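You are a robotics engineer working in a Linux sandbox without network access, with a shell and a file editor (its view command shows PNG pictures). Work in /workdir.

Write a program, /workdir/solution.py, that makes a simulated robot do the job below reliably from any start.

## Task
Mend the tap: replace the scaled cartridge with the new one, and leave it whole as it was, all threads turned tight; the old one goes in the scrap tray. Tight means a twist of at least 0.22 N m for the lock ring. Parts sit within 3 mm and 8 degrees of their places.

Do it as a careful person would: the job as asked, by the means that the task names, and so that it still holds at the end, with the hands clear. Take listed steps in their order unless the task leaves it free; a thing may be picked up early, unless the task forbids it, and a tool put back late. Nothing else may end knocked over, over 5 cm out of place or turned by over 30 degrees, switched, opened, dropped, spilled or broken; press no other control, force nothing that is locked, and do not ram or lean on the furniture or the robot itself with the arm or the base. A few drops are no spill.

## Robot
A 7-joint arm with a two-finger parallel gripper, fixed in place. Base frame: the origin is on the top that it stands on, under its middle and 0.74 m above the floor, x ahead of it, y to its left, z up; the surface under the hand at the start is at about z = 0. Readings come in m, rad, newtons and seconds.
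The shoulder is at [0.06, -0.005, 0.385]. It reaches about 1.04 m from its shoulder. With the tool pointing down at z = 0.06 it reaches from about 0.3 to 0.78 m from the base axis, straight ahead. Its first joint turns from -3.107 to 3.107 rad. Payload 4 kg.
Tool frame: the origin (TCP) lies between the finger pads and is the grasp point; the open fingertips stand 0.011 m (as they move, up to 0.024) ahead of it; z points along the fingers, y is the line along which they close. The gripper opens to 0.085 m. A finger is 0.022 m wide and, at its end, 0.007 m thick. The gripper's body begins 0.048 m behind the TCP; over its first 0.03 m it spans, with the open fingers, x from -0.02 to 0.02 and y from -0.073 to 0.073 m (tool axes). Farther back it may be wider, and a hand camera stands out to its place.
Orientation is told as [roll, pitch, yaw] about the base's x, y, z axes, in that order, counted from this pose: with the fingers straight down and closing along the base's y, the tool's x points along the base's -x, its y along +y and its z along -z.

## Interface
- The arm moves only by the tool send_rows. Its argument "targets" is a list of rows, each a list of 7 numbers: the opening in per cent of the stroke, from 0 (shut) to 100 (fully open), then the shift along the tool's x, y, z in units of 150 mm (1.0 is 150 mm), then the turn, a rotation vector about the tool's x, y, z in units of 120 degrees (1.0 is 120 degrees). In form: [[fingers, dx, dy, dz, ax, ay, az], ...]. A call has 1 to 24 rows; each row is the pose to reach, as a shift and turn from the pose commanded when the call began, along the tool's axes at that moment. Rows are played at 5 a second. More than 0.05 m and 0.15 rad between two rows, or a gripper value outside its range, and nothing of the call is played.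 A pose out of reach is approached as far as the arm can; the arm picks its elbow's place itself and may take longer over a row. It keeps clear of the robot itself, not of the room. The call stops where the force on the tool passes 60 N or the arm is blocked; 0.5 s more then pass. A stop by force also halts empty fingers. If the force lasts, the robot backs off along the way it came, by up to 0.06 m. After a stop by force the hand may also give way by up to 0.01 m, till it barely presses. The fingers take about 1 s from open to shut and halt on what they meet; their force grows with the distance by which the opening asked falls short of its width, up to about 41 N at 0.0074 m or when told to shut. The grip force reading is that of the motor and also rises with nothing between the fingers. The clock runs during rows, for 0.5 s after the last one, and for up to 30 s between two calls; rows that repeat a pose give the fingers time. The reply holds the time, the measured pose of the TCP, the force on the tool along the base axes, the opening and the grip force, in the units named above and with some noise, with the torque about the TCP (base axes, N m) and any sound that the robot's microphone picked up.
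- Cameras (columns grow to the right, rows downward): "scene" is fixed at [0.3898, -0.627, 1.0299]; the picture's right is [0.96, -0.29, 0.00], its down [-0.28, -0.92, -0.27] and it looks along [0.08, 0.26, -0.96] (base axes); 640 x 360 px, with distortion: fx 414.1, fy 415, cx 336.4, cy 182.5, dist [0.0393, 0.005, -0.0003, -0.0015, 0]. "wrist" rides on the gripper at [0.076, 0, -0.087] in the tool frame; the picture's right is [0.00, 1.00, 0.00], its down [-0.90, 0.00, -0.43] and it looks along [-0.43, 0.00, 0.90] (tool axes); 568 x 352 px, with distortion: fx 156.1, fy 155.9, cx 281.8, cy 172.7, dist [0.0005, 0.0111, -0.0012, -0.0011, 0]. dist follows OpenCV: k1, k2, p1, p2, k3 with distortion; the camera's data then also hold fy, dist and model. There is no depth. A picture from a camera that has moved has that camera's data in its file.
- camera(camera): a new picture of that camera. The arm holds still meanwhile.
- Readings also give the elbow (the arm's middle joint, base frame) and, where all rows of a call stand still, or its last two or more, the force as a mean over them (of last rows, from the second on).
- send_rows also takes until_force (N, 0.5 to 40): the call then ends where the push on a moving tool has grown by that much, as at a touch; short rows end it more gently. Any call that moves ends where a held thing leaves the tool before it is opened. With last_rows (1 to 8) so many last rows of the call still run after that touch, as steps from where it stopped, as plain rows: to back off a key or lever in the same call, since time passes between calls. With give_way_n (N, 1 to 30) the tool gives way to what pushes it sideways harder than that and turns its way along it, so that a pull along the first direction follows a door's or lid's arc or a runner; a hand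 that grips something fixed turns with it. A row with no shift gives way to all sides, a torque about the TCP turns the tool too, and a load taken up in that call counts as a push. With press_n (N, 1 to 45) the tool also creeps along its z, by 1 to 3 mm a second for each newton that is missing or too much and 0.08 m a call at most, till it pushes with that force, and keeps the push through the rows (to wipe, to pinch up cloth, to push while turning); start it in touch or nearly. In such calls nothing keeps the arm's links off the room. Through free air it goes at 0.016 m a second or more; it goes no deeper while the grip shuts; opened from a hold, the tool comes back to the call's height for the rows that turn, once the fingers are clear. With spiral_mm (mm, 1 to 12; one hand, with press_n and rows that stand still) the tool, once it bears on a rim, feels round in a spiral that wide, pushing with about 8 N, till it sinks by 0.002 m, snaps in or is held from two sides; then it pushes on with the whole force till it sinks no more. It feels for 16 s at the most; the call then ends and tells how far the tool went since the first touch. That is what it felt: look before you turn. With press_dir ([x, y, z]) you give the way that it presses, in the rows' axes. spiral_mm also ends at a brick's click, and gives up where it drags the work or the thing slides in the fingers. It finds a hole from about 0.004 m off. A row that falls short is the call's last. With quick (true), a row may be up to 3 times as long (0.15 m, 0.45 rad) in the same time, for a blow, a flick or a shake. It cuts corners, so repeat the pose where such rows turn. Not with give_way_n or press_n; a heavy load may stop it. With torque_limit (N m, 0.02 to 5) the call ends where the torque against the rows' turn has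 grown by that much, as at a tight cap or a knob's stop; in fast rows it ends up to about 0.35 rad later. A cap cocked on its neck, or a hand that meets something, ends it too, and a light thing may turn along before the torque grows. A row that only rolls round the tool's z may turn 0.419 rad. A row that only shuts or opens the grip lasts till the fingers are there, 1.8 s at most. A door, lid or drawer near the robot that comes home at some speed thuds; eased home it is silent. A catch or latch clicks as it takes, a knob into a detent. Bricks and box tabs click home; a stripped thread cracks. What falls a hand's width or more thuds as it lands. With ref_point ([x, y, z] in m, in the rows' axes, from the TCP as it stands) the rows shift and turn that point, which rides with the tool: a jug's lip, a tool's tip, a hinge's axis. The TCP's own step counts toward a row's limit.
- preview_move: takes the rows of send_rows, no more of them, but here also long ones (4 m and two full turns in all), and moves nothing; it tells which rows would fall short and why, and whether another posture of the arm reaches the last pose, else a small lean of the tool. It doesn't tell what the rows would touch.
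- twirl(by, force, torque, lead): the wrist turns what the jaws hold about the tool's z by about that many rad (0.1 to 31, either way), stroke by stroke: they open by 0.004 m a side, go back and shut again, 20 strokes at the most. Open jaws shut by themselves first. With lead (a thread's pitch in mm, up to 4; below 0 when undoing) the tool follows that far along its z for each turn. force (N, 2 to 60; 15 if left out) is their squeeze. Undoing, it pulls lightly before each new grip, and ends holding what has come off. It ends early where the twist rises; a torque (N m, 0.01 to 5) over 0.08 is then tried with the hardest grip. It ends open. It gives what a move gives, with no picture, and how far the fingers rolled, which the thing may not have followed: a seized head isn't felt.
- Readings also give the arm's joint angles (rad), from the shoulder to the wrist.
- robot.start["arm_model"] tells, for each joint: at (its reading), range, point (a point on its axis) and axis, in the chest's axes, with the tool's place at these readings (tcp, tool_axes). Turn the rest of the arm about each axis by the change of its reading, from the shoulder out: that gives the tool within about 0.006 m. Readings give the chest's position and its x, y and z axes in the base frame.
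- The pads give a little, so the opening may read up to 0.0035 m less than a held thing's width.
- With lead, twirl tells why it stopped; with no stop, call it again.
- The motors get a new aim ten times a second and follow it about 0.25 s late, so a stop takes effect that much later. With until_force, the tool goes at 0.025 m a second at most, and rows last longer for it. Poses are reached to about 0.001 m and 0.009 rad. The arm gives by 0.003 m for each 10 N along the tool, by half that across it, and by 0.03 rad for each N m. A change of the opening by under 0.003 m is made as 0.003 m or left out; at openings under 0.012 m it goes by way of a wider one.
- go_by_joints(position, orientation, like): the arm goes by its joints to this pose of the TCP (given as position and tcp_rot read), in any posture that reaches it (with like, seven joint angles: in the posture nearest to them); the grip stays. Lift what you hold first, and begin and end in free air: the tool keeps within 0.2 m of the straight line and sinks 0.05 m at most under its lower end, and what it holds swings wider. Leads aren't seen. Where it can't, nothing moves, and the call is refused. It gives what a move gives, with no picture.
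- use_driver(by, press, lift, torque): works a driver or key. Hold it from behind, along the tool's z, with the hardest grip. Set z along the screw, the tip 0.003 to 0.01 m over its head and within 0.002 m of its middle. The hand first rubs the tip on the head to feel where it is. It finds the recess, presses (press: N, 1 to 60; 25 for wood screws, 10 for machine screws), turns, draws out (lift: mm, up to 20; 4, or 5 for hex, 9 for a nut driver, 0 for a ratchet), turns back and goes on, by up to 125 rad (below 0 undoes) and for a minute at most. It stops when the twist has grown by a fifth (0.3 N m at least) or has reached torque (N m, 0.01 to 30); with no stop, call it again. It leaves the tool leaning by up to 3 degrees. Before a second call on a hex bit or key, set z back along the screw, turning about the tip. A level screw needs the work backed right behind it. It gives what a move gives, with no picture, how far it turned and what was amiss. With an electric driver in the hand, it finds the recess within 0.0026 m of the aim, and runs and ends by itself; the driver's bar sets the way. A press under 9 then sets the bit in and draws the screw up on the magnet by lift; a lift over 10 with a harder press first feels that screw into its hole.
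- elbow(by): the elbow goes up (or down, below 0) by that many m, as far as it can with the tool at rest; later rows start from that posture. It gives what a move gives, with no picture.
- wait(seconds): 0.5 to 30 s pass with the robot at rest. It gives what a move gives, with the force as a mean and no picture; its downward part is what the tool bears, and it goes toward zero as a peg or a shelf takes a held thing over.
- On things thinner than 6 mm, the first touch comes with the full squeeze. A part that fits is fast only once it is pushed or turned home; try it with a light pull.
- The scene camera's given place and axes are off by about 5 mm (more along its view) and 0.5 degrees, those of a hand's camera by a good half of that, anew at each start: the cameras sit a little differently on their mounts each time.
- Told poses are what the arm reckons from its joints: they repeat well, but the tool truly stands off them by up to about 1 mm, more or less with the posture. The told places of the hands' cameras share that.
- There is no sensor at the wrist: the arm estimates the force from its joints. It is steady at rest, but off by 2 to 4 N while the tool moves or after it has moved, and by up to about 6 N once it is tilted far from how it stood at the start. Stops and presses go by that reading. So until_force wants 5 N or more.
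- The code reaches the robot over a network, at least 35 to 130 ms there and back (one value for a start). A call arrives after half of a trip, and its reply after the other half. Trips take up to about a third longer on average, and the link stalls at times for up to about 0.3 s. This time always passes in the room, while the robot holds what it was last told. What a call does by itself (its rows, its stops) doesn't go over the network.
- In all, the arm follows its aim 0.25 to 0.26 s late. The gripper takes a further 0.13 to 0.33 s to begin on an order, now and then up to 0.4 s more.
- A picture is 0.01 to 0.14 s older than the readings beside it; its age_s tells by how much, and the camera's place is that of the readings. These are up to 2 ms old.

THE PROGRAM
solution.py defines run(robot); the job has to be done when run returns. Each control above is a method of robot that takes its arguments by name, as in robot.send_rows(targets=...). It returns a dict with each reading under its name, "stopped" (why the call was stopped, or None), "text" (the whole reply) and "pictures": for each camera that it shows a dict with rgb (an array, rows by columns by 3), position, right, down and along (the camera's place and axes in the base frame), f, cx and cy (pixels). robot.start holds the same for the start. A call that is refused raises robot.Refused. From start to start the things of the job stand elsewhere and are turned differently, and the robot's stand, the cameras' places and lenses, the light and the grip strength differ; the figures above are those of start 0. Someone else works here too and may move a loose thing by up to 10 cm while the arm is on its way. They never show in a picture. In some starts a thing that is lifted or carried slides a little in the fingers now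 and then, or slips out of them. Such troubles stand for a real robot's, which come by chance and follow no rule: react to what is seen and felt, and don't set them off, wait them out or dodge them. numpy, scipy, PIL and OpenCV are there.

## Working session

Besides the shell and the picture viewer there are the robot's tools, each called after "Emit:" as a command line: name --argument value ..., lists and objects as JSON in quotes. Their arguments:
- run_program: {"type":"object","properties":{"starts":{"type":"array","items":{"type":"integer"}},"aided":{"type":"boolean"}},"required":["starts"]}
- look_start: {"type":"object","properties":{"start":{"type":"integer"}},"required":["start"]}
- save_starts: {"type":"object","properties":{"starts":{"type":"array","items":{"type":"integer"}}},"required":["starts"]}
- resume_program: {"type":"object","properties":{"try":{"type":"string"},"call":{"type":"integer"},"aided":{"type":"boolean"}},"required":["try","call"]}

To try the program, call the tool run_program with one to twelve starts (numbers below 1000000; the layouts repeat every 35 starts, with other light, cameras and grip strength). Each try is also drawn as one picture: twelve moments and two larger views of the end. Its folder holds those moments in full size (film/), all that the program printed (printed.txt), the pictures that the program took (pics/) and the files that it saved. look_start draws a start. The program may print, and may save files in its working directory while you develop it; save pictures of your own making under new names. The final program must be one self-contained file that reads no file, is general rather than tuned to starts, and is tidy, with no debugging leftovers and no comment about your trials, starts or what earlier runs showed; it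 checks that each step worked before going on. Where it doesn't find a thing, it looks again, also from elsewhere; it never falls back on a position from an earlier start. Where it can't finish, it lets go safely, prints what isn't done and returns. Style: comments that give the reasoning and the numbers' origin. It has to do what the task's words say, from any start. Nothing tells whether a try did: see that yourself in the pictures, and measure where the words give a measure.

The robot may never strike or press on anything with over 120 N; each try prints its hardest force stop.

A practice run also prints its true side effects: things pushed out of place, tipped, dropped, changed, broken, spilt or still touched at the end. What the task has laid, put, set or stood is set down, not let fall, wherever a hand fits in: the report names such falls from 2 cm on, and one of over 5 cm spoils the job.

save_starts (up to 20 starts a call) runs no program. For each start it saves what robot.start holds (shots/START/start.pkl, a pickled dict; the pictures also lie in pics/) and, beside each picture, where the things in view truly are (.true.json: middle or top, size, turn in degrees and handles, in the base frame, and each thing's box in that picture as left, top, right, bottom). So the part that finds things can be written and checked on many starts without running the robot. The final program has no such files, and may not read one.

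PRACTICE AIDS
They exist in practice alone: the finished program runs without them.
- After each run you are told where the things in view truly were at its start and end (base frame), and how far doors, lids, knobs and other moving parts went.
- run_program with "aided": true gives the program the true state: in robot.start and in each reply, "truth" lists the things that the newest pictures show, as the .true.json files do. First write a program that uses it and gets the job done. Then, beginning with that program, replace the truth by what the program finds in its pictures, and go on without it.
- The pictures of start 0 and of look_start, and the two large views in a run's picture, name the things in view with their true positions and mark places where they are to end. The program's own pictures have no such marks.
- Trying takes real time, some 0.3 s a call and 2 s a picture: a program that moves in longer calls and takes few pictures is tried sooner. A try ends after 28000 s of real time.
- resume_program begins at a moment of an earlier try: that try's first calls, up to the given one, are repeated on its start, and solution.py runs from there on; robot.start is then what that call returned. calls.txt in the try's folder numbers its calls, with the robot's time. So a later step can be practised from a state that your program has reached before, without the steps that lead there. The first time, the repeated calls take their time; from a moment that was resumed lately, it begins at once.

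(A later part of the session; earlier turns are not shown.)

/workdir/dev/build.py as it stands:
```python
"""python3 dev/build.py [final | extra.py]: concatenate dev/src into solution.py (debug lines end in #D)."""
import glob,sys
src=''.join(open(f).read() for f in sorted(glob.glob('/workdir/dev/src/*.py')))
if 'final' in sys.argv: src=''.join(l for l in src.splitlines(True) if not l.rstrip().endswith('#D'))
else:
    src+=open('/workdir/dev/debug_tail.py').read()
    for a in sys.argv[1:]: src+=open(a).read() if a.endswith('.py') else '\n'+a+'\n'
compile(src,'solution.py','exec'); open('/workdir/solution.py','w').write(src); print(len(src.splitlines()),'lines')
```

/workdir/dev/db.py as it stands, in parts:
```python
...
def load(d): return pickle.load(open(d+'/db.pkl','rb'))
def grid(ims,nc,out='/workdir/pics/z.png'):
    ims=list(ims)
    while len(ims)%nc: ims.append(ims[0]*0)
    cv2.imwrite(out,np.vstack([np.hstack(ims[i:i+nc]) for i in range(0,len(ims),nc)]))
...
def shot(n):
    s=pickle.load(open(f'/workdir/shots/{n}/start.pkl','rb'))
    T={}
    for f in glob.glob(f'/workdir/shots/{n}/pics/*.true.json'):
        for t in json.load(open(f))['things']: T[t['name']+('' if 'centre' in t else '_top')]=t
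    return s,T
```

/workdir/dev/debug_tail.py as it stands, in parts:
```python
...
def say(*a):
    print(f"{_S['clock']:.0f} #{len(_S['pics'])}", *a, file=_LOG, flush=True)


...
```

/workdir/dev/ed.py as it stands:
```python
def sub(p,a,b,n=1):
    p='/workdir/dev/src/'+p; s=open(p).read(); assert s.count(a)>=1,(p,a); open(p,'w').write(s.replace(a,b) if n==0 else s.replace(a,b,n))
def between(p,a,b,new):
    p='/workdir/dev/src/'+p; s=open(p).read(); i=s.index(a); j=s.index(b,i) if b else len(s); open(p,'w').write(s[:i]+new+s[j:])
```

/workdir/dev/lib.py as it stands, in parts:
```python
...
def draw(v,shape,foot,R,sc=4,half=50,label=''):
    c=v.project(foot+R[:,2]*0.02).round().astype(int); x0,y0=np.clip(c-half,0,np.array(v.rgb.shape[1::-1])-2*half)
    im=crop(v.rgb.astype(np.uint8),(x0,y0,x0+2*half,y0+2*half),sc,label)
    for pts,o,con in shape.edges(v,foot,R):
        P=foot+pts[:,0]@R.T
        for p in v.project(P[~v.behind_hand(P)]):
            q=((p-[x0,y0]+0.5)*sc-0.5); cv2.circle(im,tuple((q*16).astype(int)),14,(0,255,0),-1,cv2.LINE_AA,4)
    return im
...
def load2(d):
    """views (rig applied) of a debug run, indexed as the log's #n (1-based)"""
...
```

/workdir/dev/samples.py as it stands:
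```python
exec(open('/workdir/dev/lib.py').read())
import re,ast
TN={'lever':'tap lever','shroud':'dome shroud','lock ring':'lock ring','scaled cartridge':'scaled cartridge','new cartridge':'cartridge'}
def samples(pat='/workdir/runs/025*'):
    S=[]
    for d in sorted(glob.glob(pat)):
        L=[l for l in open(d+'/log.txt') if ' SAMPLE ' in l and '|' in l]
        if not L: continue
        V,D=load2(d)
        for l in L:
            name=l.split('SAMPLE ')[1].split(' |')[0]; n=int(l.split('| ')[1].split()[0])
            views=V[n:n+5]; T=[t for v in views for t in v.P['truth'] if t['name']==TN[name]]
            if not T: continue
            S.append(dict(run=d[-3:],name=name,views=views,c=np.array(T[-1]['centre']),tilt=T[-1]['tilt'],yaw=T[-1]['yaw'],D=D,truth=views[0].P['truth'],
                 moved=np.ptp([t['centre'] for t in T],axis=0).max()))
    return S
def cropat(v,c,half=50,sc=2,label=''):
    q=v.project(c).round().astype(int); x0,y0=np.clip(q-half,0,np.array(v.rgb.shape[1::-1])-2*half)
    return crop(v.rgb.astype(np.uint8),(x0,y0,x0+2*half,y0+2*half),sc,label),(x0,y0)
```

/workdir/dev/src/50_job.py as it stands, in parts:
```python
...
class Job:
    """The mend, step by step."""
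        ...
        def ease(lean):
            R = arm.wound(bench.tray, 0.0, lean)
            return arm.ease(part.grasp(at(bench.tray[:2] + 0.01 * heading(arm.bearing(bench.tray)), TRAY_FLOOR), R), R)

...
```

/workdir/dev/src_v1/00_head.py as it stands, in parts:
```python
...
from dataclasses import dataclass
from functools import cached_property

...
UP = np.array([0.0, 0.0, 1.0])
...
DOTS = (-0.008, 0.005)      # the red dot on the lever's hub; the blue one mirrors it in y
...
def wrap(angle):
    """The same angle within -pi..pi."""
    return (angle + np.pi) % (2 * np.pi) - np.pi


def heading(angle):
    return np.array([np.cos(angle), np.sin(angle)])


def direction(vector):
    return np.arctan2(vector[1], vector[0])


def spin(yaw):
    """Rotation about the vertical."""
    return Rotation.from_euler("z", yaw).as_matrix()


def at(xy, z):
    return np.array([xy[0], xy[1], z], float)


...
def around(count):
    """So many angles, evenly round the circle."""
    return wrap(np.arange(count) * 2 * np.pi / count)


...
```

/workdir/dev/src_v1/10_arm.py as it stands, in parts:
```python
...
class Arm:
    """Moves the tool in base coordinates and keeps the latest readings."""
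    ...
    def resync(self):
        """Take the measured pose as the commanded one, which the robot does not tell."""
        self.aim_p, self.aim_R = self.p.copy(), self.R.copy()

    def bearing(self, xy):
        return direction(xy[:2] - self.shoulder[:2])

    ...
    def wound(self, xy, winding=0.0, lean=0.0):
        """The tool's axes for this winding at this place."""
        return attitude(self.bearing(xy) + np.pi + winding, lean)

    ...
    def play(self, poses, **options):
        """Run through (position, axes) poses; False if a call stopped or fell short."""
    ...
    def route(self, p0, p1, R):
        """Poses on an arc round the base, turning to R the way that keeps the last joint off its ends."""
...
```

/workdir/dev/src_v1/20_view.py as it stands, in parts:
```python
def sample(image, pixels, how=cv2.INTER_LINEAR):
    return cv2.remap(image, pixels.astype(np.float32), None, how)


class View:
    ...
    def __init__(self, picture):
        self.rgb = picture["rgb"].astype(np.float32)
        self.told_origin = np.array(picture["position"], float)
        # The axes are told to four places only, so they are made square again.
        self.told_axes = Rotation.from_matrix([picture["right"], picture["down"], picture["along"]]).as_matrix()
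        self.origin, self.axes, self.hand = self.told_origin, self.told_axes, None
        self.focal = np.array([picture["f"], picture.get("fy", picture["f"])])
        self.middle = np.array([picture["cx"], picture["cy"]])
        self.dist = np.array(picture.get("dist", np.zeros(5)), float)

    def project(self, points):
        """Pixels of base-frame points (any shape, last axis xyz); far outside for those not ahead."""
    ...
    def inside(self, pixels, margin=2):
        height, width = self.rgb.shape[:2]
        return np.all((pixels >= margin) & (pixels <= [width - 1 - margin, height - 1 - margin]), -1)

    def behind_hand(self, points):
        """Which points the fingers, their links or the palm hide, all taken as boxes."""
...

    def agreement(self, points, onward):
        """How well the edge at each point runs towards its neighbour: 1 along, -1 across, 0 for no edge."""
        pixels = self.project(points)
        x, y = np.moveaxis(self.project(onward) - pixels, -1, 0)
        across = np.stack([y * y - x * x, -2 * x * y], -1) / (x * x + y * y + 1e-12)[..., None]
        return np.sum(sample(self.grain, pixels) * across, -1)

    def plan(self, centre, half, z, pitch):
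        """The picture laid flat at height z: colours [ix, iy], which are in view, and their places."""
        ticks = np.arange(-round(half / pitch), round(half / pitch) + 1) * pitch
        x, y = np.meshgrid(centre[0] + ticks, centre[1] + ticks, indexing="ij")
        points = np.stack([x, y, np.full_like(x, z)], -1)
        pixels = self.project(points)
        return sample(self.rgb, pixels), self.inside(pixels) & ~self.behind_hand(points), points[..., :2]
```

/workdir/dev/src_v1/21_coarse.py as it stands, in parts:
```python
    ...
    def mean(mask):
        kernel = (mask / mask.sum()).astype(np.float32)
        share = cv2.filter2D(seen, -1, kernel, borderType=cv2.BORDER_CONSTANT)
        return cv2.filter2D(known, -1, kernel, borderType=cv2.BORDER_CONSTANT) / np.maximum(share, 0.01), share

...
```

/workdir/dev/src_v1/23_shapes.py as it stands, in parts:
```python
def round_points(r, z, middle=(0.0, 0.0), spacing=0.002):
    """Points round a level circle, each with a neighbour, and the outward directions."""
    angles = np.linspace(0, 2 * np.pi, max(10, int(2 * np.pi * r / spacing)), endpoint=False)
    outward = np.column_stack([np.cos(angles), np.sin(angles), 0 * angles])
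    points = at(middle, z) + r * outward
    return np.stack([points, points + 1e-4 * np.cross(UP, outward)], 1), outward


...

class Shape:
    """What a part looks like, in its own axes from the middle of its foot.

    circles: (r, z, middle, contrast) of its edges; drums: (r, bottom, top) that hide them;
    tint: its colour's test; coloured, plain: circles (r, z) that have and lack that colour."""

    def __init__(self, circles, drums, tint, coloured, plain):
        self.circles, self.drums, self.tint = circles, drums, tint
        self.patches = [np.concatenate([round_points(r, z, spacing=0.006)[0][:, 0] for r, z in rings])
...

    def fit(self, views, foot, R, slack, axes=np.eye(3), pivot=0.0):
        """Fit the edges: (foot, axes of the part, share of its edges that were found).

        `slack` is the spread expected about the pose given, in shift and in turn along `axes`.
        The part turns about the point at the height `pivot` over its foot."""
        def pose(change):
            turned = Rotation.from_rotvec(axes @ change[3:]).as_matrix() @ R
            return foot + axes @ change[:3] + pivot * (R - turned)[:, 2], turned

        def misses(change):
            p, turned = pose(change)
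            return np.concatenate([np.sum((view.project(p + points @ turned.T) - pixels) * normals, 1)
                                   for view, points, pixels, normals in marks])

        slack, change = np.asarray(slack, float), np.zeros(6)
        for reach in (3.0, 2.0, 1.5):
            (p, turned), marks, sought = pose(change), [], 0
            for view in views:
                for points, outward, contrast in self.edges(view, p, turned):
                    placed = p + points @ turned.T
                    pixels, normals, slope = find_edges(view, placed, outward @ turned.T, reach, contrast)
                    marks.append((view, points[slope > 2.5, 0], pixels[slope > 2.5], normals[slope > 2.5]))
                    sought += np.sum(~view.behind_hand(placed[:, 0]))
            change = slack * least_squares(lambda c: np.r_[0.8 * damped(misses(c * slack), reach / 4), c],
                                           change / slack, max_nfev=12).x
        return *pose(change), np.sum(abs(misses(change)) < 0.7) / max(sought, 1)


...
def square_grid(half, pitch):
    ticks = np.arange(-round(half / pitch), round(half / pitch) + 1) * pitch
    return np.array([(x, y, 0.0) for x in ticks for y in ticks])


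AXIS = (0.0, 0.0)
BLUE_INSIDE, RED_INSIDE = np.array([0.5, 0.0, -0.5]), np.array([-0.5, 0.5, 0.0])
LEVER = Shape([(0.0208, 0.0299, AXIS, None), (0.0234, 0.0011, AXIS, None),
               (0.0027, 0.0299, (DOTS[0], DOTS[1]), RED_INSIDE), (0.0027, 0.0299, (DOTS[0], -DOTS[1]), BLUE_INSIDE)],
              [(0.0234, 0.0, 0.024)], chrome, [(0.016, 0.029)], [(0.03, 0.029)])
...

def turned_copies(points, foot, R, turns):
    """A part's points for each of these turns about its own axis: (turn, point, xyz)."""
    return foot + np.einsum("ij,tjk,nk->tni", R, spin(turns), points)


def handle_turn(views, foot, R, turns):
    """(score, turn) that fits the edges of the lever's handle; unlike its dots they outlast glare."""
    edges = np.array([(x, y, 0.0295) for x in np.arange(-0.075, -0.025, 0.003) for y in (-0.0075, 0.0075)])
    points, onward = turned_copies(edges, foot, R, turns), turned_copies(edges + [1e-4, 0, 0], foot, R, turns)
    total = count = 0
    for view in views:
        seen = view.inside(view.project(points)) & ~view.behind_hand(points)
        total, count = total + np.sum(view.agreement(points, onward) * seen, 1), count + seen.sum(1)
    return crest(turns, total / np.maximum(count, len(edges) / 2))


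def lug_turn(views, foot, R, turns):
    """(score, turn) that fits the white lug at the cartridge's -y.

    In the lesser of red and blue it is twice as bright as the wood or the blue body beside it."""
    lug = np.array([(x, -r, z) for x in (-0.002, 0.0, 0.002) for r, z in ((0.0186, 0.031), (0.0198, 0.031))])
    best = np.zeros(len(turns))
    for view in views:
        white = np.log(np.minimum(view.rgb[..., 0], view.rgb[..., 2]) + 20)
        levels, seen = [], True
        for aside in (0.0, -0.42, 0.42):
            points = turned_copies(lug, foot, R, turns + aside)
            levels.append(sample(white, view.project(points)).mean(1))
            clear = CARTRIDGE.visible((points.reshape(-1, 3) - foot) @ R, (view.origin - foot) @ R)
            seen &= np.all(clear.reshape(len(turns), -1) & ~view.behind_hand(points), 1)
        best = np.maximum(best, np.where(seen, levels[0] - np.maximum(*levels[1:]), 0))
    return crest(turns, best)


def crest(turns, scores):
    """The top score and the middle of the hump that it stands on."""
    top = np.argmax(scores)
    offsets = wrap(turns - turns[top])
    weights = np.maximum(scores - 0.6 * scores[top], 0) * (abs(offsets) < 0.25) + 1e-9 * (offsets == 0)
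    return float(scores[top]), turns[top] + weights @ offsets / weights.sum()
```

View /workdir/pics/z.png

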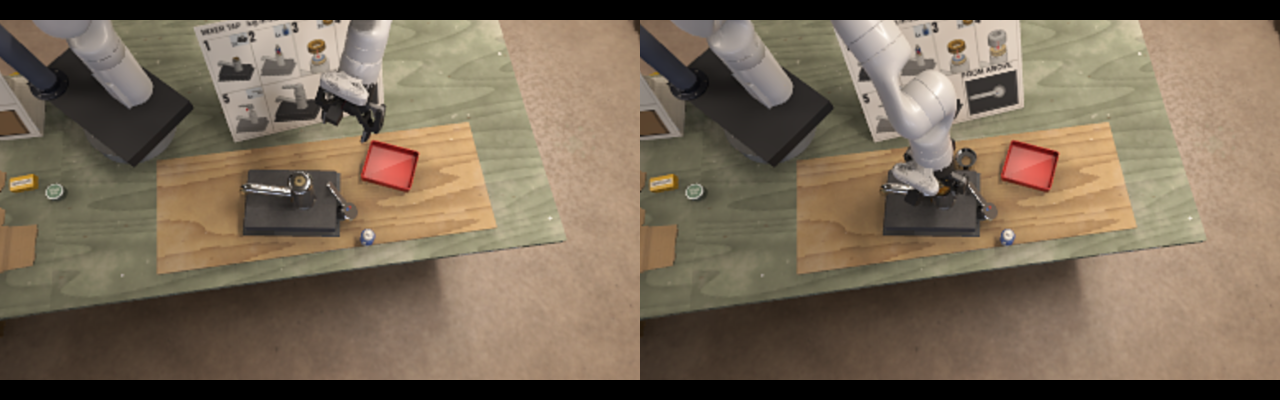

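```bash
cd /workdir && python3 - <<'E'
exec(open('dev/ed.py').read())
between('20_view.py','    def agreement(self','    def plan(','''    def across(self, points, onward):
        """The grain that an edge from each point towards its neighbour would have."""
        x, y = np.moveaxis(self.project(onward) - self.project(points), -1, 0)
        return np.stack([y * y - x * x, -2 * x * y], -1) / (x * x + y * y + 1e-12)[..., None]

    def sweep(self, image, points, shifts):
        """An image's values at [shift, point]. The lens is taken to bend the points as it does unshifted."""
        q = (points - self.origin) @ self.axes.T
        bend = (self.project(points) - self.focal * q[:, :2] / q[:, 2:]).astype(np.float32)
        q, shifts = q.astype(np.float32).T, (shifts @ self.axes.T).astype(np.float32).T
        depth = shifts[2, :, None] + q[2]
        x, y = ((shifts[i, :, None] + q[i]) / depth * np.float32(self.focal[i]) + bend[:, i] for i in (0, 1))
        return cv2.remap(image, x, y, cv2.INTER_LINEAR)

''')
sub('20_view.py','''        self.dist = np.array(picture.get("dist", np.zeros(5)), float)
''','''        self.dist = np.array(picture.get("dist", np.zeros(5)), float)
        self.tinted = cache(lambda tint: tint(self.rgb).astype(np.float32))
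''')
sub('00_head.py','import cached_property','import cache, cached_property')
between('23_shapes.py','class Shape:','    def fit(self','''def line_points(start, end, outward, spacing):
    """Points along a straight edge, each with a neighbour, and the outward directions."""
    way = np.subtract(end, start)
    count = int(np.linalg.norm(way) / spacing)
    points = start + np.outer((np.arange(count) + 0.5) / max(count, 1), way)
    return np.stack([points, points + 1e-4 * way / np.linalg.norm(way)], 1), np.tile(outward, (count, 1))


class Shape:
    """What a part looks like, in its own axes from the middle of its foot.

    circles: (r, z, middle, contrast) of its round edges; lines: (start, end, outward) of straight ones;
    drums: (bore, r, bottom, top) that make up its bulk; tint: the test of the colour on the circles
    `coloured` (r, z), which what lies round the part should fail."""

    def __init__(self, circles, drums, tint, coloured, lines=()):
        self.circles, self.drums, self.tint, self.coloured, self.lines = circles, drums, tint, coloured, lines
        self.marks = [(*round_points(r, z, middle), contrast) for r, z, middle, contrast in circles]
        self.marks += [(*line_points(*line, 0.002), None) for line in lines]
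        halo = [(r + 0.005, z) for _, r, bottom, top in drums for z in (bottom - 0.003, top + 0.003)]
        self.inner, self.outer = (np.concatenate([round_points(r, z, spacing=0.008)[0][:, 0] for r, z in rings])
                                  for rings in (coloured, halo))

    def visible(self, points, eye):
        """Which points have no drum's wall between them and the eye."""
        way = eye - points + 1e-9
        nearest = -np.sum(points[:, :2] * way[:, :2], 1) / np.sum(way[:, :2] ** 2, 1)
        clear = np.ones(len(points), bool)
        for bore, r, bottom, top in self.drums:
            enter, leave = np.clip(np.sort([(z - points[:, 2]) / way[:, 2] for z in (bottom, top)], 0), 0, 1)
            first, closest, last = (np.linalg.norm(points[:, :2] + share[:, None] * way[:, :2], axis=1)
                                    for share in (enter, np.clip(nearest, enter, leave), leave))
            clear &= (leave - enter < 1e-4) | (closest > r - 0.0002) | (np.maximum(first, last) < bore + 0.0002)
        return clear

    def edges(self, view, foot, R):
        """(points, outward, contrast) for each edge that the part does not hide, its drums' flanks included."""
        eye = (view.origin - foot) @ R
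        marks, off_axis = list(self.marks), np.hypot(*eye[:2])
        for _, r, bottom, top in self.drums:
            for side in (-1, 1) if off_axis > 1.5 * r else ():
                outward = at(heading(direction(eye) + side * np.arccos(r / off_axis)), 0)
                spacing = 0.002 * np.linalg.norm(eye) / off_axis
                marks.append((*line_points(r * outward + bottom * UP, r * outward + top * UP, outward, spacing), None))
        clear = self.visible(np.concatenate([points[:, 0] for points, _, _ in marks]), eye)
        for (points, outward, contrast), keep in zip(marks, np.split(clear, np.cumsum([len(m[0]) for m in marks]))):
            if keep.sum() > 1:
                yield points[keep], outward[keep], contrast

    def scores(self, view, foot, R, shifts):
        """How like the part the picture is at each place foot + shifts, by edge directions and colour: 0..1."""
        eye = (view.origin - foot) @ R
        points = foot + np.concatenate([points for points, _, _ in self.edges(view, foot, R)])[::2] @ R.T
        points = points[~view.behind_hand(points[:, 0])]
        if len(points) < 8:
            return np.zeros(len(shifts))
        grain = view.sweep(view.grain, points[:, 0], shifts).reshape(len(shifts), -1)
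        score = 0.6 * grain @ view.across(points[:, 0], points[:, 1]).astype(np.float32).ravel() / len(points)
        # A point is seen beside the part if one far behind it is visible.
        for patch, sign in ((self.inner[self.visible(self.inner, eye)], 0.4),
                            (self.outer[self.visible(2 * self.outer - eye, eye)], -0.4)):
            if len(patch):
                score += sign * view.sweep(view.tinted(self.tint), foot + patch @ R.T, shifts).mean(1)
        return score

    def search(self, views, foot, R, shifts, cost=0.0):
        """The best of the places foot + shifts over these views: (score, place).

        With a `cost` for each m of shift, the part stays put unless the pictures speak against that."""
        scores = np.mean([self.scores(view, foot, R, shifts) for view in views], 0)
        best = np.argmax(scores - cost * np.linalg.norm(shifts, axis=1))
        return float(scores[best]), foot + shifts[best]

''')
between('23_shapes.py','LEVER = Shape(','def turned_copies','''LEVER = Shape([(0.0208, 0.0299, AXIS, None), (0.0234, 0.0011, AXIS, None), (0.0057, 0.0, AXIS, None),
               (0.0027, 0.0299, (DOTS[0], DOTS[1]), RED_INSIDE), (0.0027, 0.0299, (DOTS[0], -DOTS[1]), BLUE_INSIDE)],
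              [(0.0, 0.0234, 0.0, 0.024)], chrome, [(0.016, 0.029), (0.016, 0.0)])
# With its handle the lever is found more surely, but only where its turn about the hub is known.
HANDLE = [((-0.0875, y, z), (-0.024, y, z), (0.0, np.sign(y), 0.0)) for y in (-0.0075, 0.0075) for z in (0.0295, 0.022)]
WHOLE_LEVER = Shape(LEVER.circles, LEVER.drums, chrome, LEVER.coloured, HANDLE)
SHROUD = Shape([(0.0132, 0.027, AXIS, None), (0.0278, 0.0005, AXIS, None), (0.0278, 0.020, AXIS, None)],
               [(0.026, 0.0278, 0.0, 0.020), (0.0132, 0.024, 0.024, 0.027)], chrome, [(0.019, 0.027), (0.019, 0.024)])
RING = Shape([(0.024, 0.0153, AXIS, None), (0.0125, 0.0153, AXIS, None), (0.0241, 0.0012, AXIS, None)],
             [(0.021, 0.024, 0.0, 0.0153), (0.0125, 0.021, 0.0125, 0.0153)], brass, [(0.018, 0.0153), (0.018, 0.0125)])
CARTRIDGE = Shape([(0.0171, 0.0082, AXIS, BLUE_INSIDE), (0.0173, 0.0369, AXIS, BLUE_INSIDE),
                   (0.012, 0.0369, AXIS, -BLUE_INSIDE), (0.012, 0.0494, AXIS, None), (0.0171, 0.0, AXIS, None)],
                  [(0.0, 0.0171, 0.0, 0.0369), (0.0, 0.012, 0.0369, 0.0494), (0.0, 0.006, 0.0494, 0.068)],
                  blue, [(0.015, 0.037), (0.0172, 0.03), (0.0172, 0.015)])
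SCALED = Shape([(r, z, middle, None) for r, z, middle, _ in CARTRIDGE.circles[1:]], CARTRIDGE.drums,
               tan, CARTRIDGE.coloured)
# In the tap only the cartridge's top shows, inside the neck.
SUNK = Shape(CARTRIDGE.circles[1:4], CARTRIDGE.drums[1:], blue, CARTRIDGE.coloured[:1])
NECK = Shape([(0.0178, 0.0125, AXIS, None), (0.0206, 0.0125, AXIS, None)], [(0.0178, 0.0206, 0.0, 0.0125)],
             brass, [(0.0192, 0.0125)])


''')
between('23_shapes.py','def handle_turn','def lug_turn','''def handle_turn(views, foot, R, turns):
    """(score, turn) that fits the edges of the lever's handle; unlike its dots they outlast glare."""
    edges = np.concatenate([line_points(*line, 0.003)[0] for line in HANDLE[::2]])
    points, onward = turned_copies(edges[:, 0], foot, R, turns), turned_copies(edges[:, 1], foot, R, turns)
    total = count = 0
    for view in views:
        pixels = view.project(points)
        seen = view.inside(pixels) & ~view.behind_hand(points)
        agreement = np.sum(sample(view.grain, pixels) * view.across(points, onward), -1)
        total, count = total + np.sum(agreement * seen, 1), count + seen.sum(1)
    return crest(turns, total / np.maximum(count, len(edges) / 2))


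''')
E
cat > dev/p1.py <<'E'
exec(open('/workdir/dev/samples.py').read())
import time
from multiprocessing import Pool
S=samples()
SHP={'lever':(LEVER,.03),'shroud':(SHROUD,.027),'lock ring':(RING,.0153),'new cartridge':(CARTRIDGE,.068),'scaled cartridge':(SCALED,.068)}
def tilts(step):
    return [spin(a)@Rotation.from_euler('y',t).as_matrix() for t in np.linspace(0,np.pi,round(np.pi/step)+1) for a in around(max(1,round(2*np.pi*np.sin(t)/step)))]
def cube(half,hz,pitch):
    return np.concatenate([square_grid(half,pitch)+z*UP for z in np.arange(-hz,hz+1e-6,pitch)])
def locate(name,views,c,half,hz,pitch=0.004,step=0.3,keep=8):
    sh,h=SHP[name]; G=cube(half,hz,pitch)
    H=[(*sh.search(views,c-R[:,2]*h/2,R,G),R) for R in tilts(step)]
    H.sort(key=lambda x:-x[0]); out=[]
    for s0,foot,R in H[:keep]:
        s,foot=sh.search(views,foot,R,cube(.003,.003,.001))
        f,R2,share=sh.fit(views,foot,R,[.003]*3+[.15,.15,1e-4],R,h/2)
        s2=sh
        if name=='lever':
            hs,t=handle_turn(views,f,R2,around(360)); R2=R2@spin(t); s2=WHOLE_LEVER
            f,R2,share=s2.fit(views,f,R2,[.003]*3+[.1]*3,R2,h/2)
        out.append((s2.search(views,f,R2,np.zeros((1,3)))[0],share,s0,f,R2,s2))
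    out.sort(key=lambda x:-x[0]); return out
def one(i):
    s=S[i]; t0=time.time(); c=s['c']+np.random.default_rng(i).normal(0,.005,3)
    o=locate(s['name'],s['views'][1:4],c,.045 if s['name']=='lever' else .016,.024 if s['name']=='lever' else .016)
    sc,share,s0,f,R,sh=o[0]; h=SHP[s['name']][1]
    mid=f+R@([-.032,0,h/2] if s['name']=='lever' else [0,0,h/2])
    other=[x[0] for x in o if np.linalg.norm(x[3]-f)>.006 or x[4][:,2]@R[:,2]<.95]
    txt=f"{i} {s['name'][:6]} tilt {s['tilt']} est {np.degrees(np.arccos(R[2,2])):.0f} err {np.round((mid-s['c'])*1000,0)} score {sc:.2f} share {share:.2f} coarse {s0:.2f} other {max(other+[0]):.2f} t {time.time()-t0:.0f}"
    return txt,f,R
if __name__=='__main__':
    import os; print(os.cpu_count())
    with Pool(4) as p: res=p.map(one,range(len(S)),1)
    for r in sorted(res,key=lambda r:r[0].split()[1]): print(r[0])
    pickle.dump(res,open('/tmp/res.pkl','wb'))
E
OMP_NUM_THREADS=1 OPENBLAS_NUM_THREADS=1 python3 dev/p1.py
```

```text
2
0 lever tilt 71 est 89 err [-12.   8. -27.] score 0.34 share 0.41 coarse 0.25 other 0.29 t 15
1 lever tilt 180 est 179 err [ 0. -0. -0.] score 0.68 share 0.65 coarse 0.64 other 0.56 t 11
4 lever tilt 88 est 89 err [-29.   1. -31.] score 0.32 share 0.41 coarse 0.30 other 0.30 t 15
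8 lever tilt 16 est 15 err [-0.  1.  0.] score 0.53 share 0.68 coarse 0.39 other 0.46 t 12
10 lever tilt 139 est 137 err [-2. -0.  1.] score 0.42 share 0.57 coarse 0.31 other 0.34 t 13
12 lever tilt 161 est 169 err [-1. -0.  2.] score 0.56 share 0.74 coarse 0.48 other 0.51 t 11
17 lever tilt 81 est 163 err [ -7.  -6. -17.] score 0.33 share 0.43 coarse 0.30 other 0.32 t 12
23 lever tilt 0 est 1 err [-1.  0. -1.] score 0.68 share 0.58 coarse 0.56 other 0.57 t 13
26 lever tilt 34 est 25 err [ 0. -0. -4.] score 0.37 share 0.44 coarse 0.32 other 0.37 t 14
31 lever tilt 38 est 39 err [ 0. -1. -1.] score 0.43 share 0.65 coarse 0.23 other 0.34 t 10
3 lock r tilt 22 est 24 err [ 0. -0. -0.] score 0.80 share 0.84 coarse 0.66 other 0.71 t 5
6 lock r tilt 24 est 25 err [ 1. -0. -1.] score 0.71 share 0.76 coarse 0.54 other 0.58 t 4
14 lock r tilt 180 est 177 err [0. 1. 3.] score 0.76 share 0.58 coarse 0.71 other 0.71 t 4
20 lock r tilt 0 est 1 err [-0.  0. -1.] score 0.69 share 0.85 coarse 0.60 other 0.65 t 4
28 lock r tilt 15 est 16 err [-1. -0.  1.] score 0.76 share 0.86 coarse 0.61 other 0.74 t 4
33 lock r tilt 24 est 25 err [-1.  1. -0.] score 0.81 share 0.84 coarse 0.67 other 0.74 t 3
7 new ca tilt 110 est 109 err [ 2.  0. -2.] score 0.67 share 0.68 coarse 0.52 other 0.44 t 6
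9 new ca tilt 56 est 54 err [ 1.  0. -2.] score 0.77 share 0.73 coarse 0.68 other 0.56 t 7
11 new ca tilt 84 est 82 err [-0.  0.  2.] score 0.69 share 0.60 coarse 0.56 other 0.52 t 7
16 new ca tilt 90 est 91 err [ 1. -0.  2.] score 0.67 share 0.57 coarse 0.52 other 0.55 t 6
18 new ca tilt 90 est 89 err [ 0. -2.  1.] score 0.70 share 0.70 coarse 0.69 other 0.52 t 5
22 new ca tilt 90 est 87 err [ 1.  1. -2.] score 0.69 share 0.66 coarse 0.56 other 0.46 t 6
25 new ca tilt 90 est 79 err [-1.  2. -1.] score 0.58 share 0.49 coarse 0.51 other 0.58 t 6
30 new ca tilt 86 est 80 err [2. 0. 1.] score 0.67 share 0.47 coarse 0.48 other 0.53 t 7
34 new ca tilt 90 est 90 err [ 0.  1. -2.] score 0.75 share 0.55 coarse 0.66 other 0.59 t 4
15 scaled tilt 24 est 22 err [ 2.  1. -1.] score 0.64 share 0.70 coarse 0.52 other 0.48 t 6
21 scaled tilt 0 est 1 err [ 2.  1. -1.] score 0.63 share 0.72 coarse 0.52 other 0.62 t 4
24 scaled tilt 3 est 3 err [-0.  3. -2.] score 0.59 share 0.73 coarse 0.51 other 0.53 t 5
29 scaled tilt 111 est 110 err [-1. -1. -0.] score 0.48 share 0.69 coarse 0.39 other 0.44 t 6
2 shroud tilt 180 est 180 err [-0.  0.  1.] score 0.71 share 0.67 coarse 0.66 other 0.62 t 5
5 shroud tilt 0 est 3 err [ 1. -0. -0.] score 0.72 share 0.68 coarse 0.59 other 0.66 t 4
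13 shroud tilt 109 est 85 err [-0. -0. -1.] score 0.41 share 0.47 coarse 0.34 other 0.40 t 4
19 shroud tilt 180 est 179 err [-0.  0.  3.] score 0.70 share 0.66 coarse 0.63 other 0.65 t 3
27 shroud tilt 180 est 178 err [-1. -1.  2.] score 0.68 share 0.60 coarse 0.61 other 0.58 t 4
32 shroud tilt 180 est 179 err [ 0. -0.  3.] score 0.49 share 0.65 coarse 0.48 other 0.43 t 3
```

```bash
cd /workdir && cat > dev/p2.py <<'E'
exec(open('/workdir/dev/p1.py').read().split("if __name__")[0])
def near_truth(i):
    s=S[i]; views=s['views'][1:4]; H=[]
    for a in around(36):
        for b in around(36):
            R=spin(a)@Rotation.from_euler('y',np.radians(s['tilt'])).as_matrix()@spin(b)
            if abs(wrap(direction(R[:,0])-np.radians(s['yaw'])))>0.3: continue
            H.append((*WHOLE_LEVER.search(views,s['c']-R@[-.032,0,.015],R,cube(.002,.002,.002)),R))
    H.sort(key=lambda x:-x[0]); out=[]
    for sc,f,R in H[:5]:
        f,R,share=WHOLE_LEVER.fit(views,f,R,[.003]*3+[.1]*3,R,.015)
        out.append((WHOLE_LEVER.search(views,f,R,np.zeros((1,3)))[0],LEVER.search(views,f,R,np.zeros((1,3)))[0],share,f,R))
    return max(out,key=lambda x:x[0])
ims=[]
for i in (0,4,17,26):
    o=near_truth(i); print(i,np.round(o[:3],2),o[3]+o[4][:,2]*.015,S[i]['D']['tap'],np.degrees(np.arccos(o[4][2,2])))
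    ims+=[draw(v,WHOLE_LEVER,o[3],o[4],2,70,str(i)) for v in S[i]['views'][1:5]]
grid(ims,4)
E
python3 dev/p2.py
```

```text
0 [0.21 0.21 0.47] [ 0.013 -0.516  0.197] [ 0.023 -0.532 -0.689] 70.98549393298433
4 [0.36 0.3  0.51] [ 0.114 -0.535  0.08 ] [ 0.173 -0.57  -1.261] 89.06613010120653
17 [0.2  0.27 0.38] [ 0.117 -0.536  0.196] [ 0.121 -0.554 -0.73 ] 79.60724328095745
26 [0.44 0.39 0.49] [ 0.145 -0.606  0.034] [ 0.102 -0.504 -0.936] 32.75055539923562
```

View /workdir/pics/z.png

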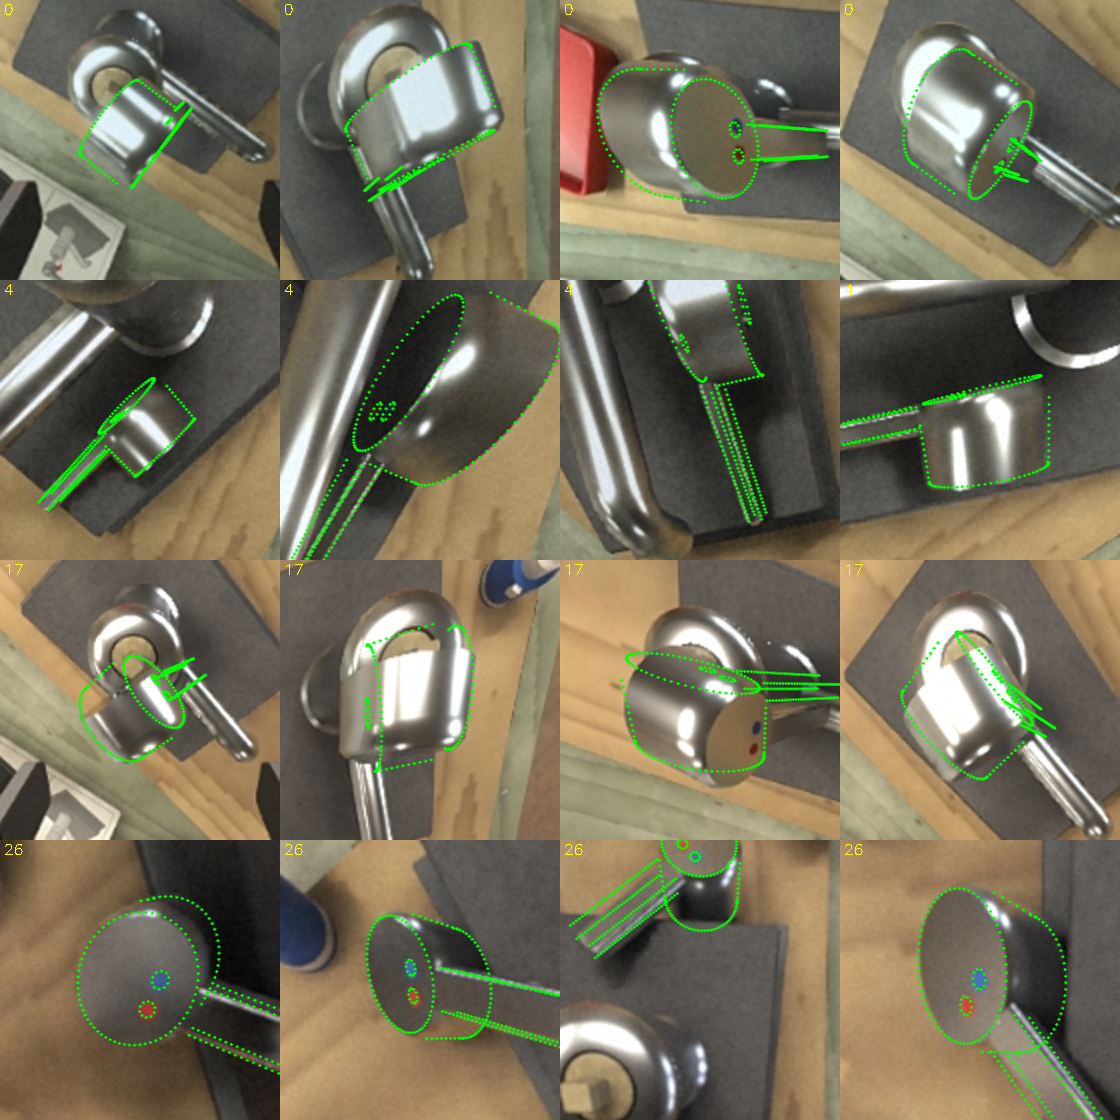

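```bash
cd /workdir && cat > dev/p3.py <<'E'
exec(open('/workdir/dev/p1.py').read().split("if __name__")[0])
res=pickle.load(open('/tmp/res.pkl','rb'))
def zoom(v,c,half,sc):
    return cropat(v,c,half,sc)[0]
ims=[]
for i,k in ((4,4),(0,2),(17,2),(31,1),(10,2),(13,2)):
    c={4:[0.114,-0.535,0.08],0:[0.013,-0.516,0.197],17:[0.117,-0.536,0.196]}.get(i,res[i][1])
    ims.append(zoom(S[i]['views'][k],np.array(c),50,4))
grid(ims,3)
E
python3 dev/p3.py
```

```text
(no output)
```

View /workdir/pics/z.png

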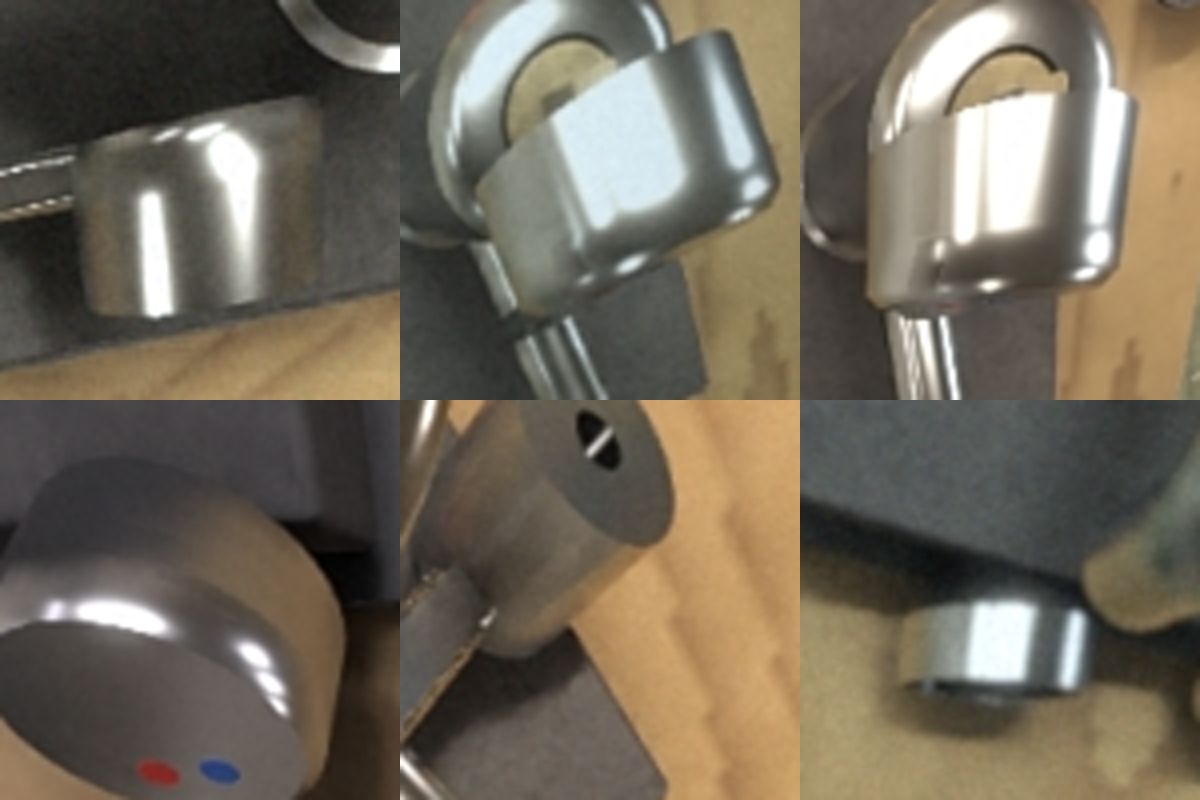

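```bash
cd /workdir && python3 - <<'E'
exec(open('/workdir/dev/samples.py').read())
s,T=shot(0)
am=s['arm_model']
for k,v in am.items(): print(k,np.round(v,3).tolist() if not isinstance(v,str) else v)
L=pickle.load(open('dev/layouts.pkl','rb'))
print(type(L), L[0] if isinstance(L,list) else list(L.items())[0])
E
```

```text
at [-0.036, 0.321, 0.627, 1.594, -0.194, 1.29, -2.45]
range [[-3.054, 3.054], [-2.199, 2.199], [-3.054, 3.054], [0.035, 2.531], [-3.054, 3.054], [-2.042, 2.042], [-3.054, 3.054]]
point [[0.06, 0.0, -0.128], [0.06, -0.005, 0.0], [0.126, -0.014, 0.2], [0.196, -0.012, 0.398], [0.354, -0.134, 0.339], [0.432, -0.199, 0.31], [0.433, -0.199, 0.142]]
axis [[0.0, 0.0, 1.0], [0.036, 0.999, 0.0], [-0.316, 0.011, -0.949], [0.585, 0.79, -0.185], [-0.74, 0.613, 0.278], [0.638, 0.77, 0.0], [0.0, -0.001, 1.0]]Traceback (most recent call last):
  File "<stdin>", line 4, in <module>
    return _wrapfunc(a, 'round', decimals=decimals, out=out)
    return _wrapit(obj, method, *args, **kwds)
    result = getattr(arr, method)(*args, **kwds)
numpy._core._exceptions._UFuncOutputCastingError: Cannot cast ufunc 'multiply' output from dtype('float64') to dtype('bool') with casting rule 'same_kind'
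```

```bash
cd /workdir && python3 - <<'E'
exec(open('/workdir/dev/samples.py').read())
import json
# leaflet and base in board axes, and what else lies about
rows=[]; others={}
for d in sorted(glob.glob('runs/02[345]_*')):
    D=pickle.load(open(d+'/db2.pkl','rb')); b=D['board']; T={}
    for P in D['pics'][:12]:
        for t in P['truth'] or []:
            if 'centre' in t: T.setdefault(t['name'],t)
    R=spin(b[2])[:2,:2]; base=(np.zeros(2)-b[:2])@R
    if base[1]<0: R=-R; base=-base
    loc=lambda t:(np.array(t['centre'][:2])-b[:2])@R
    if 'mixer tap leaflet' in T:
        t=T['mixer tap leaflet']; rows.append([*base,*loc(t),np.degrees(wrap(2*(np.radians(t['yaw'])-b[2]))/2),*((D['tap'][:2]-b[:2])@R),*loc(T['scrap tray'])] )
    for n,t in T.items():
        if n not in TN.values() and 'mixer' not in n and 'tray' not in n: others.setdefault(n,[]).append([*loc(t),*t['size']])
rows=np.array(rows); print('base, leaflet, yaw, tap, tray'); print(rows.min(0)); print(rows.max(0))
for n,v in others.items(): v=np.array(v); print(n,len(v),v.min(0),v.max(0)[:2])
V,D=load2('runs/025_start106'); S=[s for s in samples('/workdir/runs/025_start10[47]')]
t=S[0]['D']['tap']; print(t)
ims=[cropat(v,at(t[:2]-0.06*heading(t[2]),0.11),110,1.8)[0] for v in S[0]['views'][1:4]]
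grid(ims,3)
E
```

```text
base, leaflet, yaw, tap, tray
[ -0.487   0.261  -0.029   0.287 -12.991  -0.068  -0.039   0.181  -0.134]
[ 0.478  0.394  0.136  0.364 11.888  0.069  0.051  0.321  0.046]
wax tin 8 [-0.672  0.075  0.042  0.042  0.019] [-0.592  0.106]
yellow carton 3 [-0.717  0.12   0.055  0.035  0.018] [-0.672  0.14 ]
[ 0.103 -0.466 -0.773]
```

View /workdir/pics/z.png

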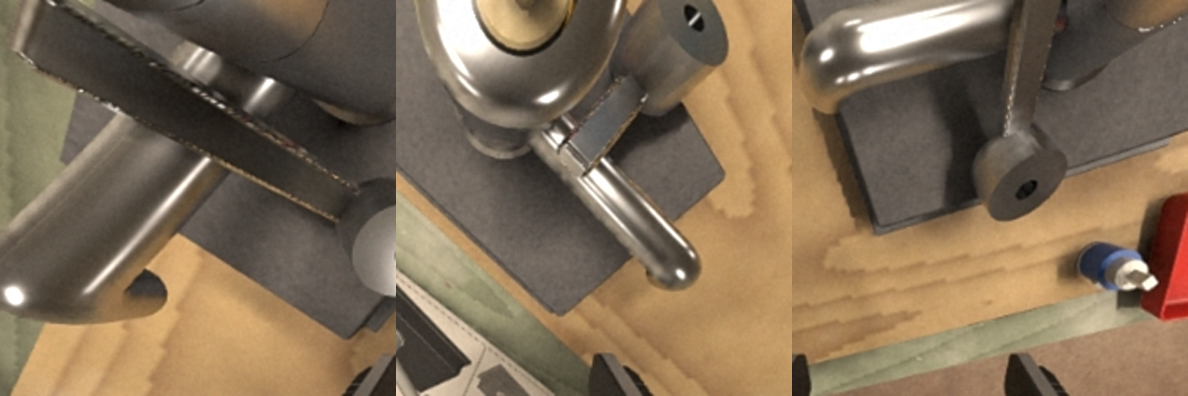

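```bash
cd /workdir && cat > dev/p4.py <<'E'
exec(open('/workdir/dev/samples.py').read())
from scipy.optimize import minimize
S=samples()
VS=[(v,s['D']['tap']) for i in (0,4,10,14,17,26,3) for s in [S[i]] for v in s['views']]
def tube(x,tap):
    a=np.array([-0.03,0,x[0]]); b=np.array([x[1],0,x[2]]); ax=(b-a)/np.linalg.norm(b-a); R=np.column_stack([np.cross([0,1,0],ax),[0,1,0],ax])
    return Shape([(0.001,0,AXIS,None)],[(0,x[3],0.005,np.linalg.norm(b-a)-0.005)],chrome,[(0.001,0)]),at(tap,0)+spin(tap[2])@a,spin(tap[2])@R
def sc(x):
    t=0
    for v,tap in VS:
        sh,f,R=tube(x,tap)
        for pts,o,c in list(sh.edges(v,f,R)):
            if len(pts)<11: continue
            P=f+pts@R.T; px=v.project(P[:,0]); ok=v.inside(px)&~v.behind_hand(P[:,0])
            g=v.tinted(warmth); a=sample(g,v.project(P[:,0]+0.0012*o@R.T)[None])-sample(g,v.project(P[:,0]-0.0012*o@R.T)[None])
            t+=np.sum(np.maximum(a[0],0)*ok)
    return t
best=sorted(((sc([z0,-0.125,z1,r]),z0,z1,r) for z0 in np.arange(.095,.135,.006) for z1 in np.arange(.12,.152,.005) for r in (.009,.011,.013)),reverse=True)[:4]
print(np.round(best,3))
x=[best[0][1],-0.125,best[0][2],best[0][3]]
ims=[]
for v,tap in [VS[k] for k in (5,7,11,13,18,27)]:
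    sh,f,R=tube(x,tap); im=np.ascontiguousarray(v.rgb[...,::-1].astype(np.uint8)); 
    col=Shape([(0.026,0.145,AXIS,None),(0.026,0.06,AXIS,None),(0.032,0.0537,AXIS,None)],[(0,.026,0.0537,.145)],chrome,[(0.001,0)])
    im=cv2.resize(im,None,fx=2,fy=2,interpolation=cv2.INTER_CUBIC)
    for sh,f,R in (tube(x,tap),(col,at(tap,0),np.eye(3))):
      for pts,o,c in sh.edges(v,f,R):
        for p in v.project(f+pts[:,0]@R.T): cv2.circle(im,tuple((p*2+.5).astype(int)),1,(0,255,0),-1)
    c=(v.project(at(tap[:2]-.05*heading(tap[2]),.11))*2).astype(int); x0,y0=np.clip(c-200,0,[1136-400,704-400]); ims.append(im[y0:y0+400,x0:x0+400])
grid(ims,3)
E
python3 dev/p4.py
```

```text
[[198.248   0.101   0.13    0.009]
 [187.258   0.095   0.135   0.009]
 [187.074   0.095   0.13    0.009]
 [183.191   0.107   0.13    0.009]]
```

View /workdir/pics/z.png

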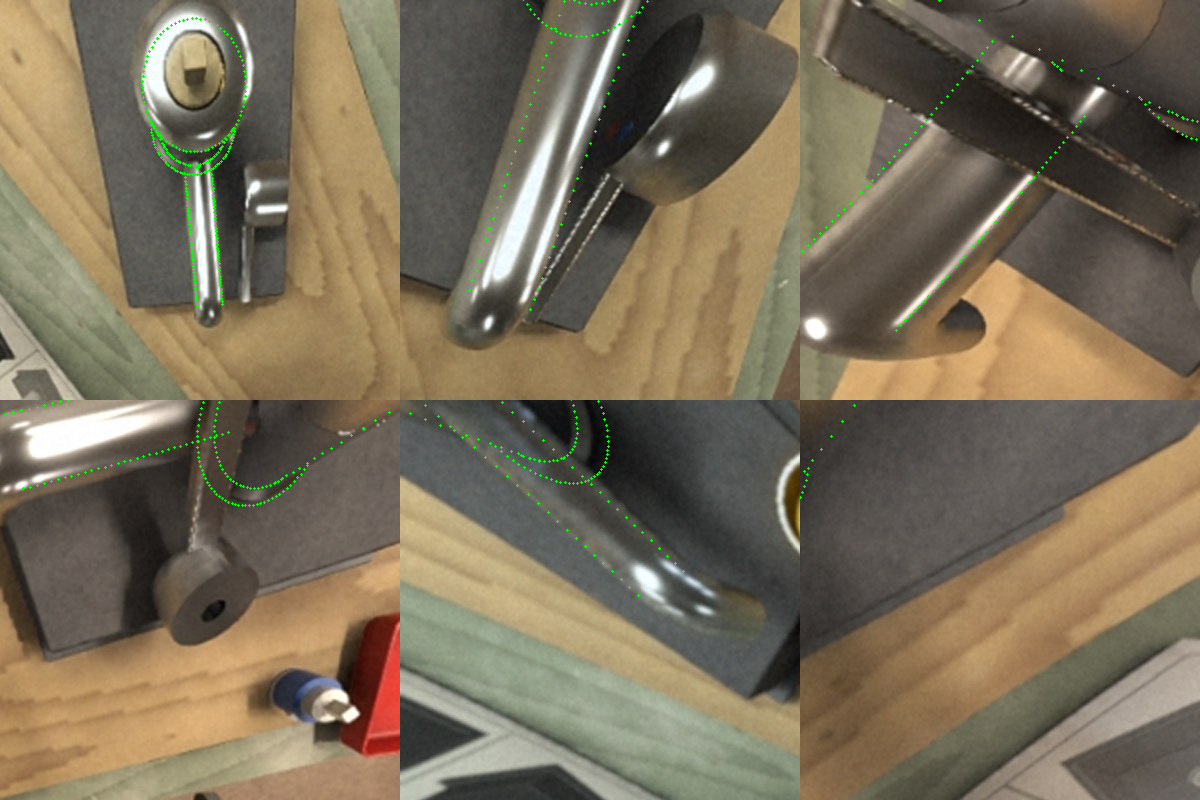

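```bash
cd /workdir && cp dev/src/23_shapes.py /tmp/23.py && cat > dev/x_lean.py <<'E'

def _lean(robot):
    arm = Arm(robot)
    b = arm.bearing(arm.p); xy0 = arm.shoulder[:2] + 0.5 * heading(b)
    arm.play(arm.route(arm.p, at(xy0, 0.3), arm.wound(xy0))); arm.resync()
    shown = set()
    for lean in (-0.55, 0.6, 0.9, 1.25):
        for r in (0.36, 0.44, 0.52, 0.6, 0.68, 0.76):
            o = ''
            for w in (-2.4, -1.8, -1.2, -0.6, 0, 0.6, 1.2, 1.8, 2.4):
                xy = arm.shoulder[:2] + r * heading(b); R = arm.wound(xy, w, lean)
                P = arm.route(arm.p, at(xy, 0.2), R); P = [P[int(i)] for i in np.linspace(0, len(P) - 1, 12)] + [(at(xy, z), R) for z in (0.15, 0.1, 0.04)]
                rows = [[100, *(arm.R.T @ (p - arm.p) / 0.15), *(Rotation.from_matrix(arm.R.T @ Q).as_rotvec() / np.radians(120))] for p, Q in P]
                try: t = robot.preview_move(targets=np.array(rows).tolist())['text']
                except robot.Refused as e: t = 'REF ' + str(e)
                key = ''.join(c for c in t if c.isalpha())[:150]
                if key not in shown and len(shown) < 8: shown.add(key); say(lean, r, w, t[:400])
                o += ' ' + ('ok' if 'short' not in t and 'REF' not in t else 'XX') + ('+' if arm.ease(at(xy, 0.04), R) > -9 else '-')
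            say('T', lean, r, o)

_plain_run = lambda spy: (Job(spy), _lean(spy.robot))
E
python3 dev/build.py dev/x_lean.py
```

```text
1637 lines
```

Emit:
run_program --starts '[0]' --aided true

```text
start 0: the program ran to its end; ended at 19 s after 217 calls; force stops 0; side effects: none; picture: runs/026_start0/film.png
truly, at the start (base frame, m): mixer tap middle [0.324, -0.374, 0.083], turned 15.0 degrees; cartridge middle [0.612, -0.478, 0.043], turned 104.0 degrees; dome shroud middle [0.353, -0.366, 0.158], turned 15.0 degrees; tap lever middle [0.322, -0.374, 0.188], turned 15.0 degrees; scrap tray top [0.652, -0.35, 0.013], turned 172.0 degrees; mixer tap leaflet middle [0.515, -0.005, 0.133], turned -9.0 degrees; mixer tap kit board middle [0.417, -0.372, 0.005], turned 2.0 degrees
truly, at the end (base frame, m): mixer tap middle [0.324, -0.374, 0.083], turned 15.0 degrees; cartridge middle [0.612, -0.478, 0.043], turned 104.0 degrees; dome shroud middle [0.353, -0.366, 0.158], turned 15.0 degrees; tap lever middle [0.322, -0.374, 0.188], turned 15.0 degrees; scrap tray top [0.652, -0.35, 0.013], turned 172.0 degrees; mixer tap leaflet middle [0.515, -0.005, 0.133], turned -9.0 degrees; mixer tap kit board middle [0.417, -0.372, 0.005], turned 2.0 degrees; scrap tray middle [0.652, -0.35, 0.023], turned 172.0 degrees
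```

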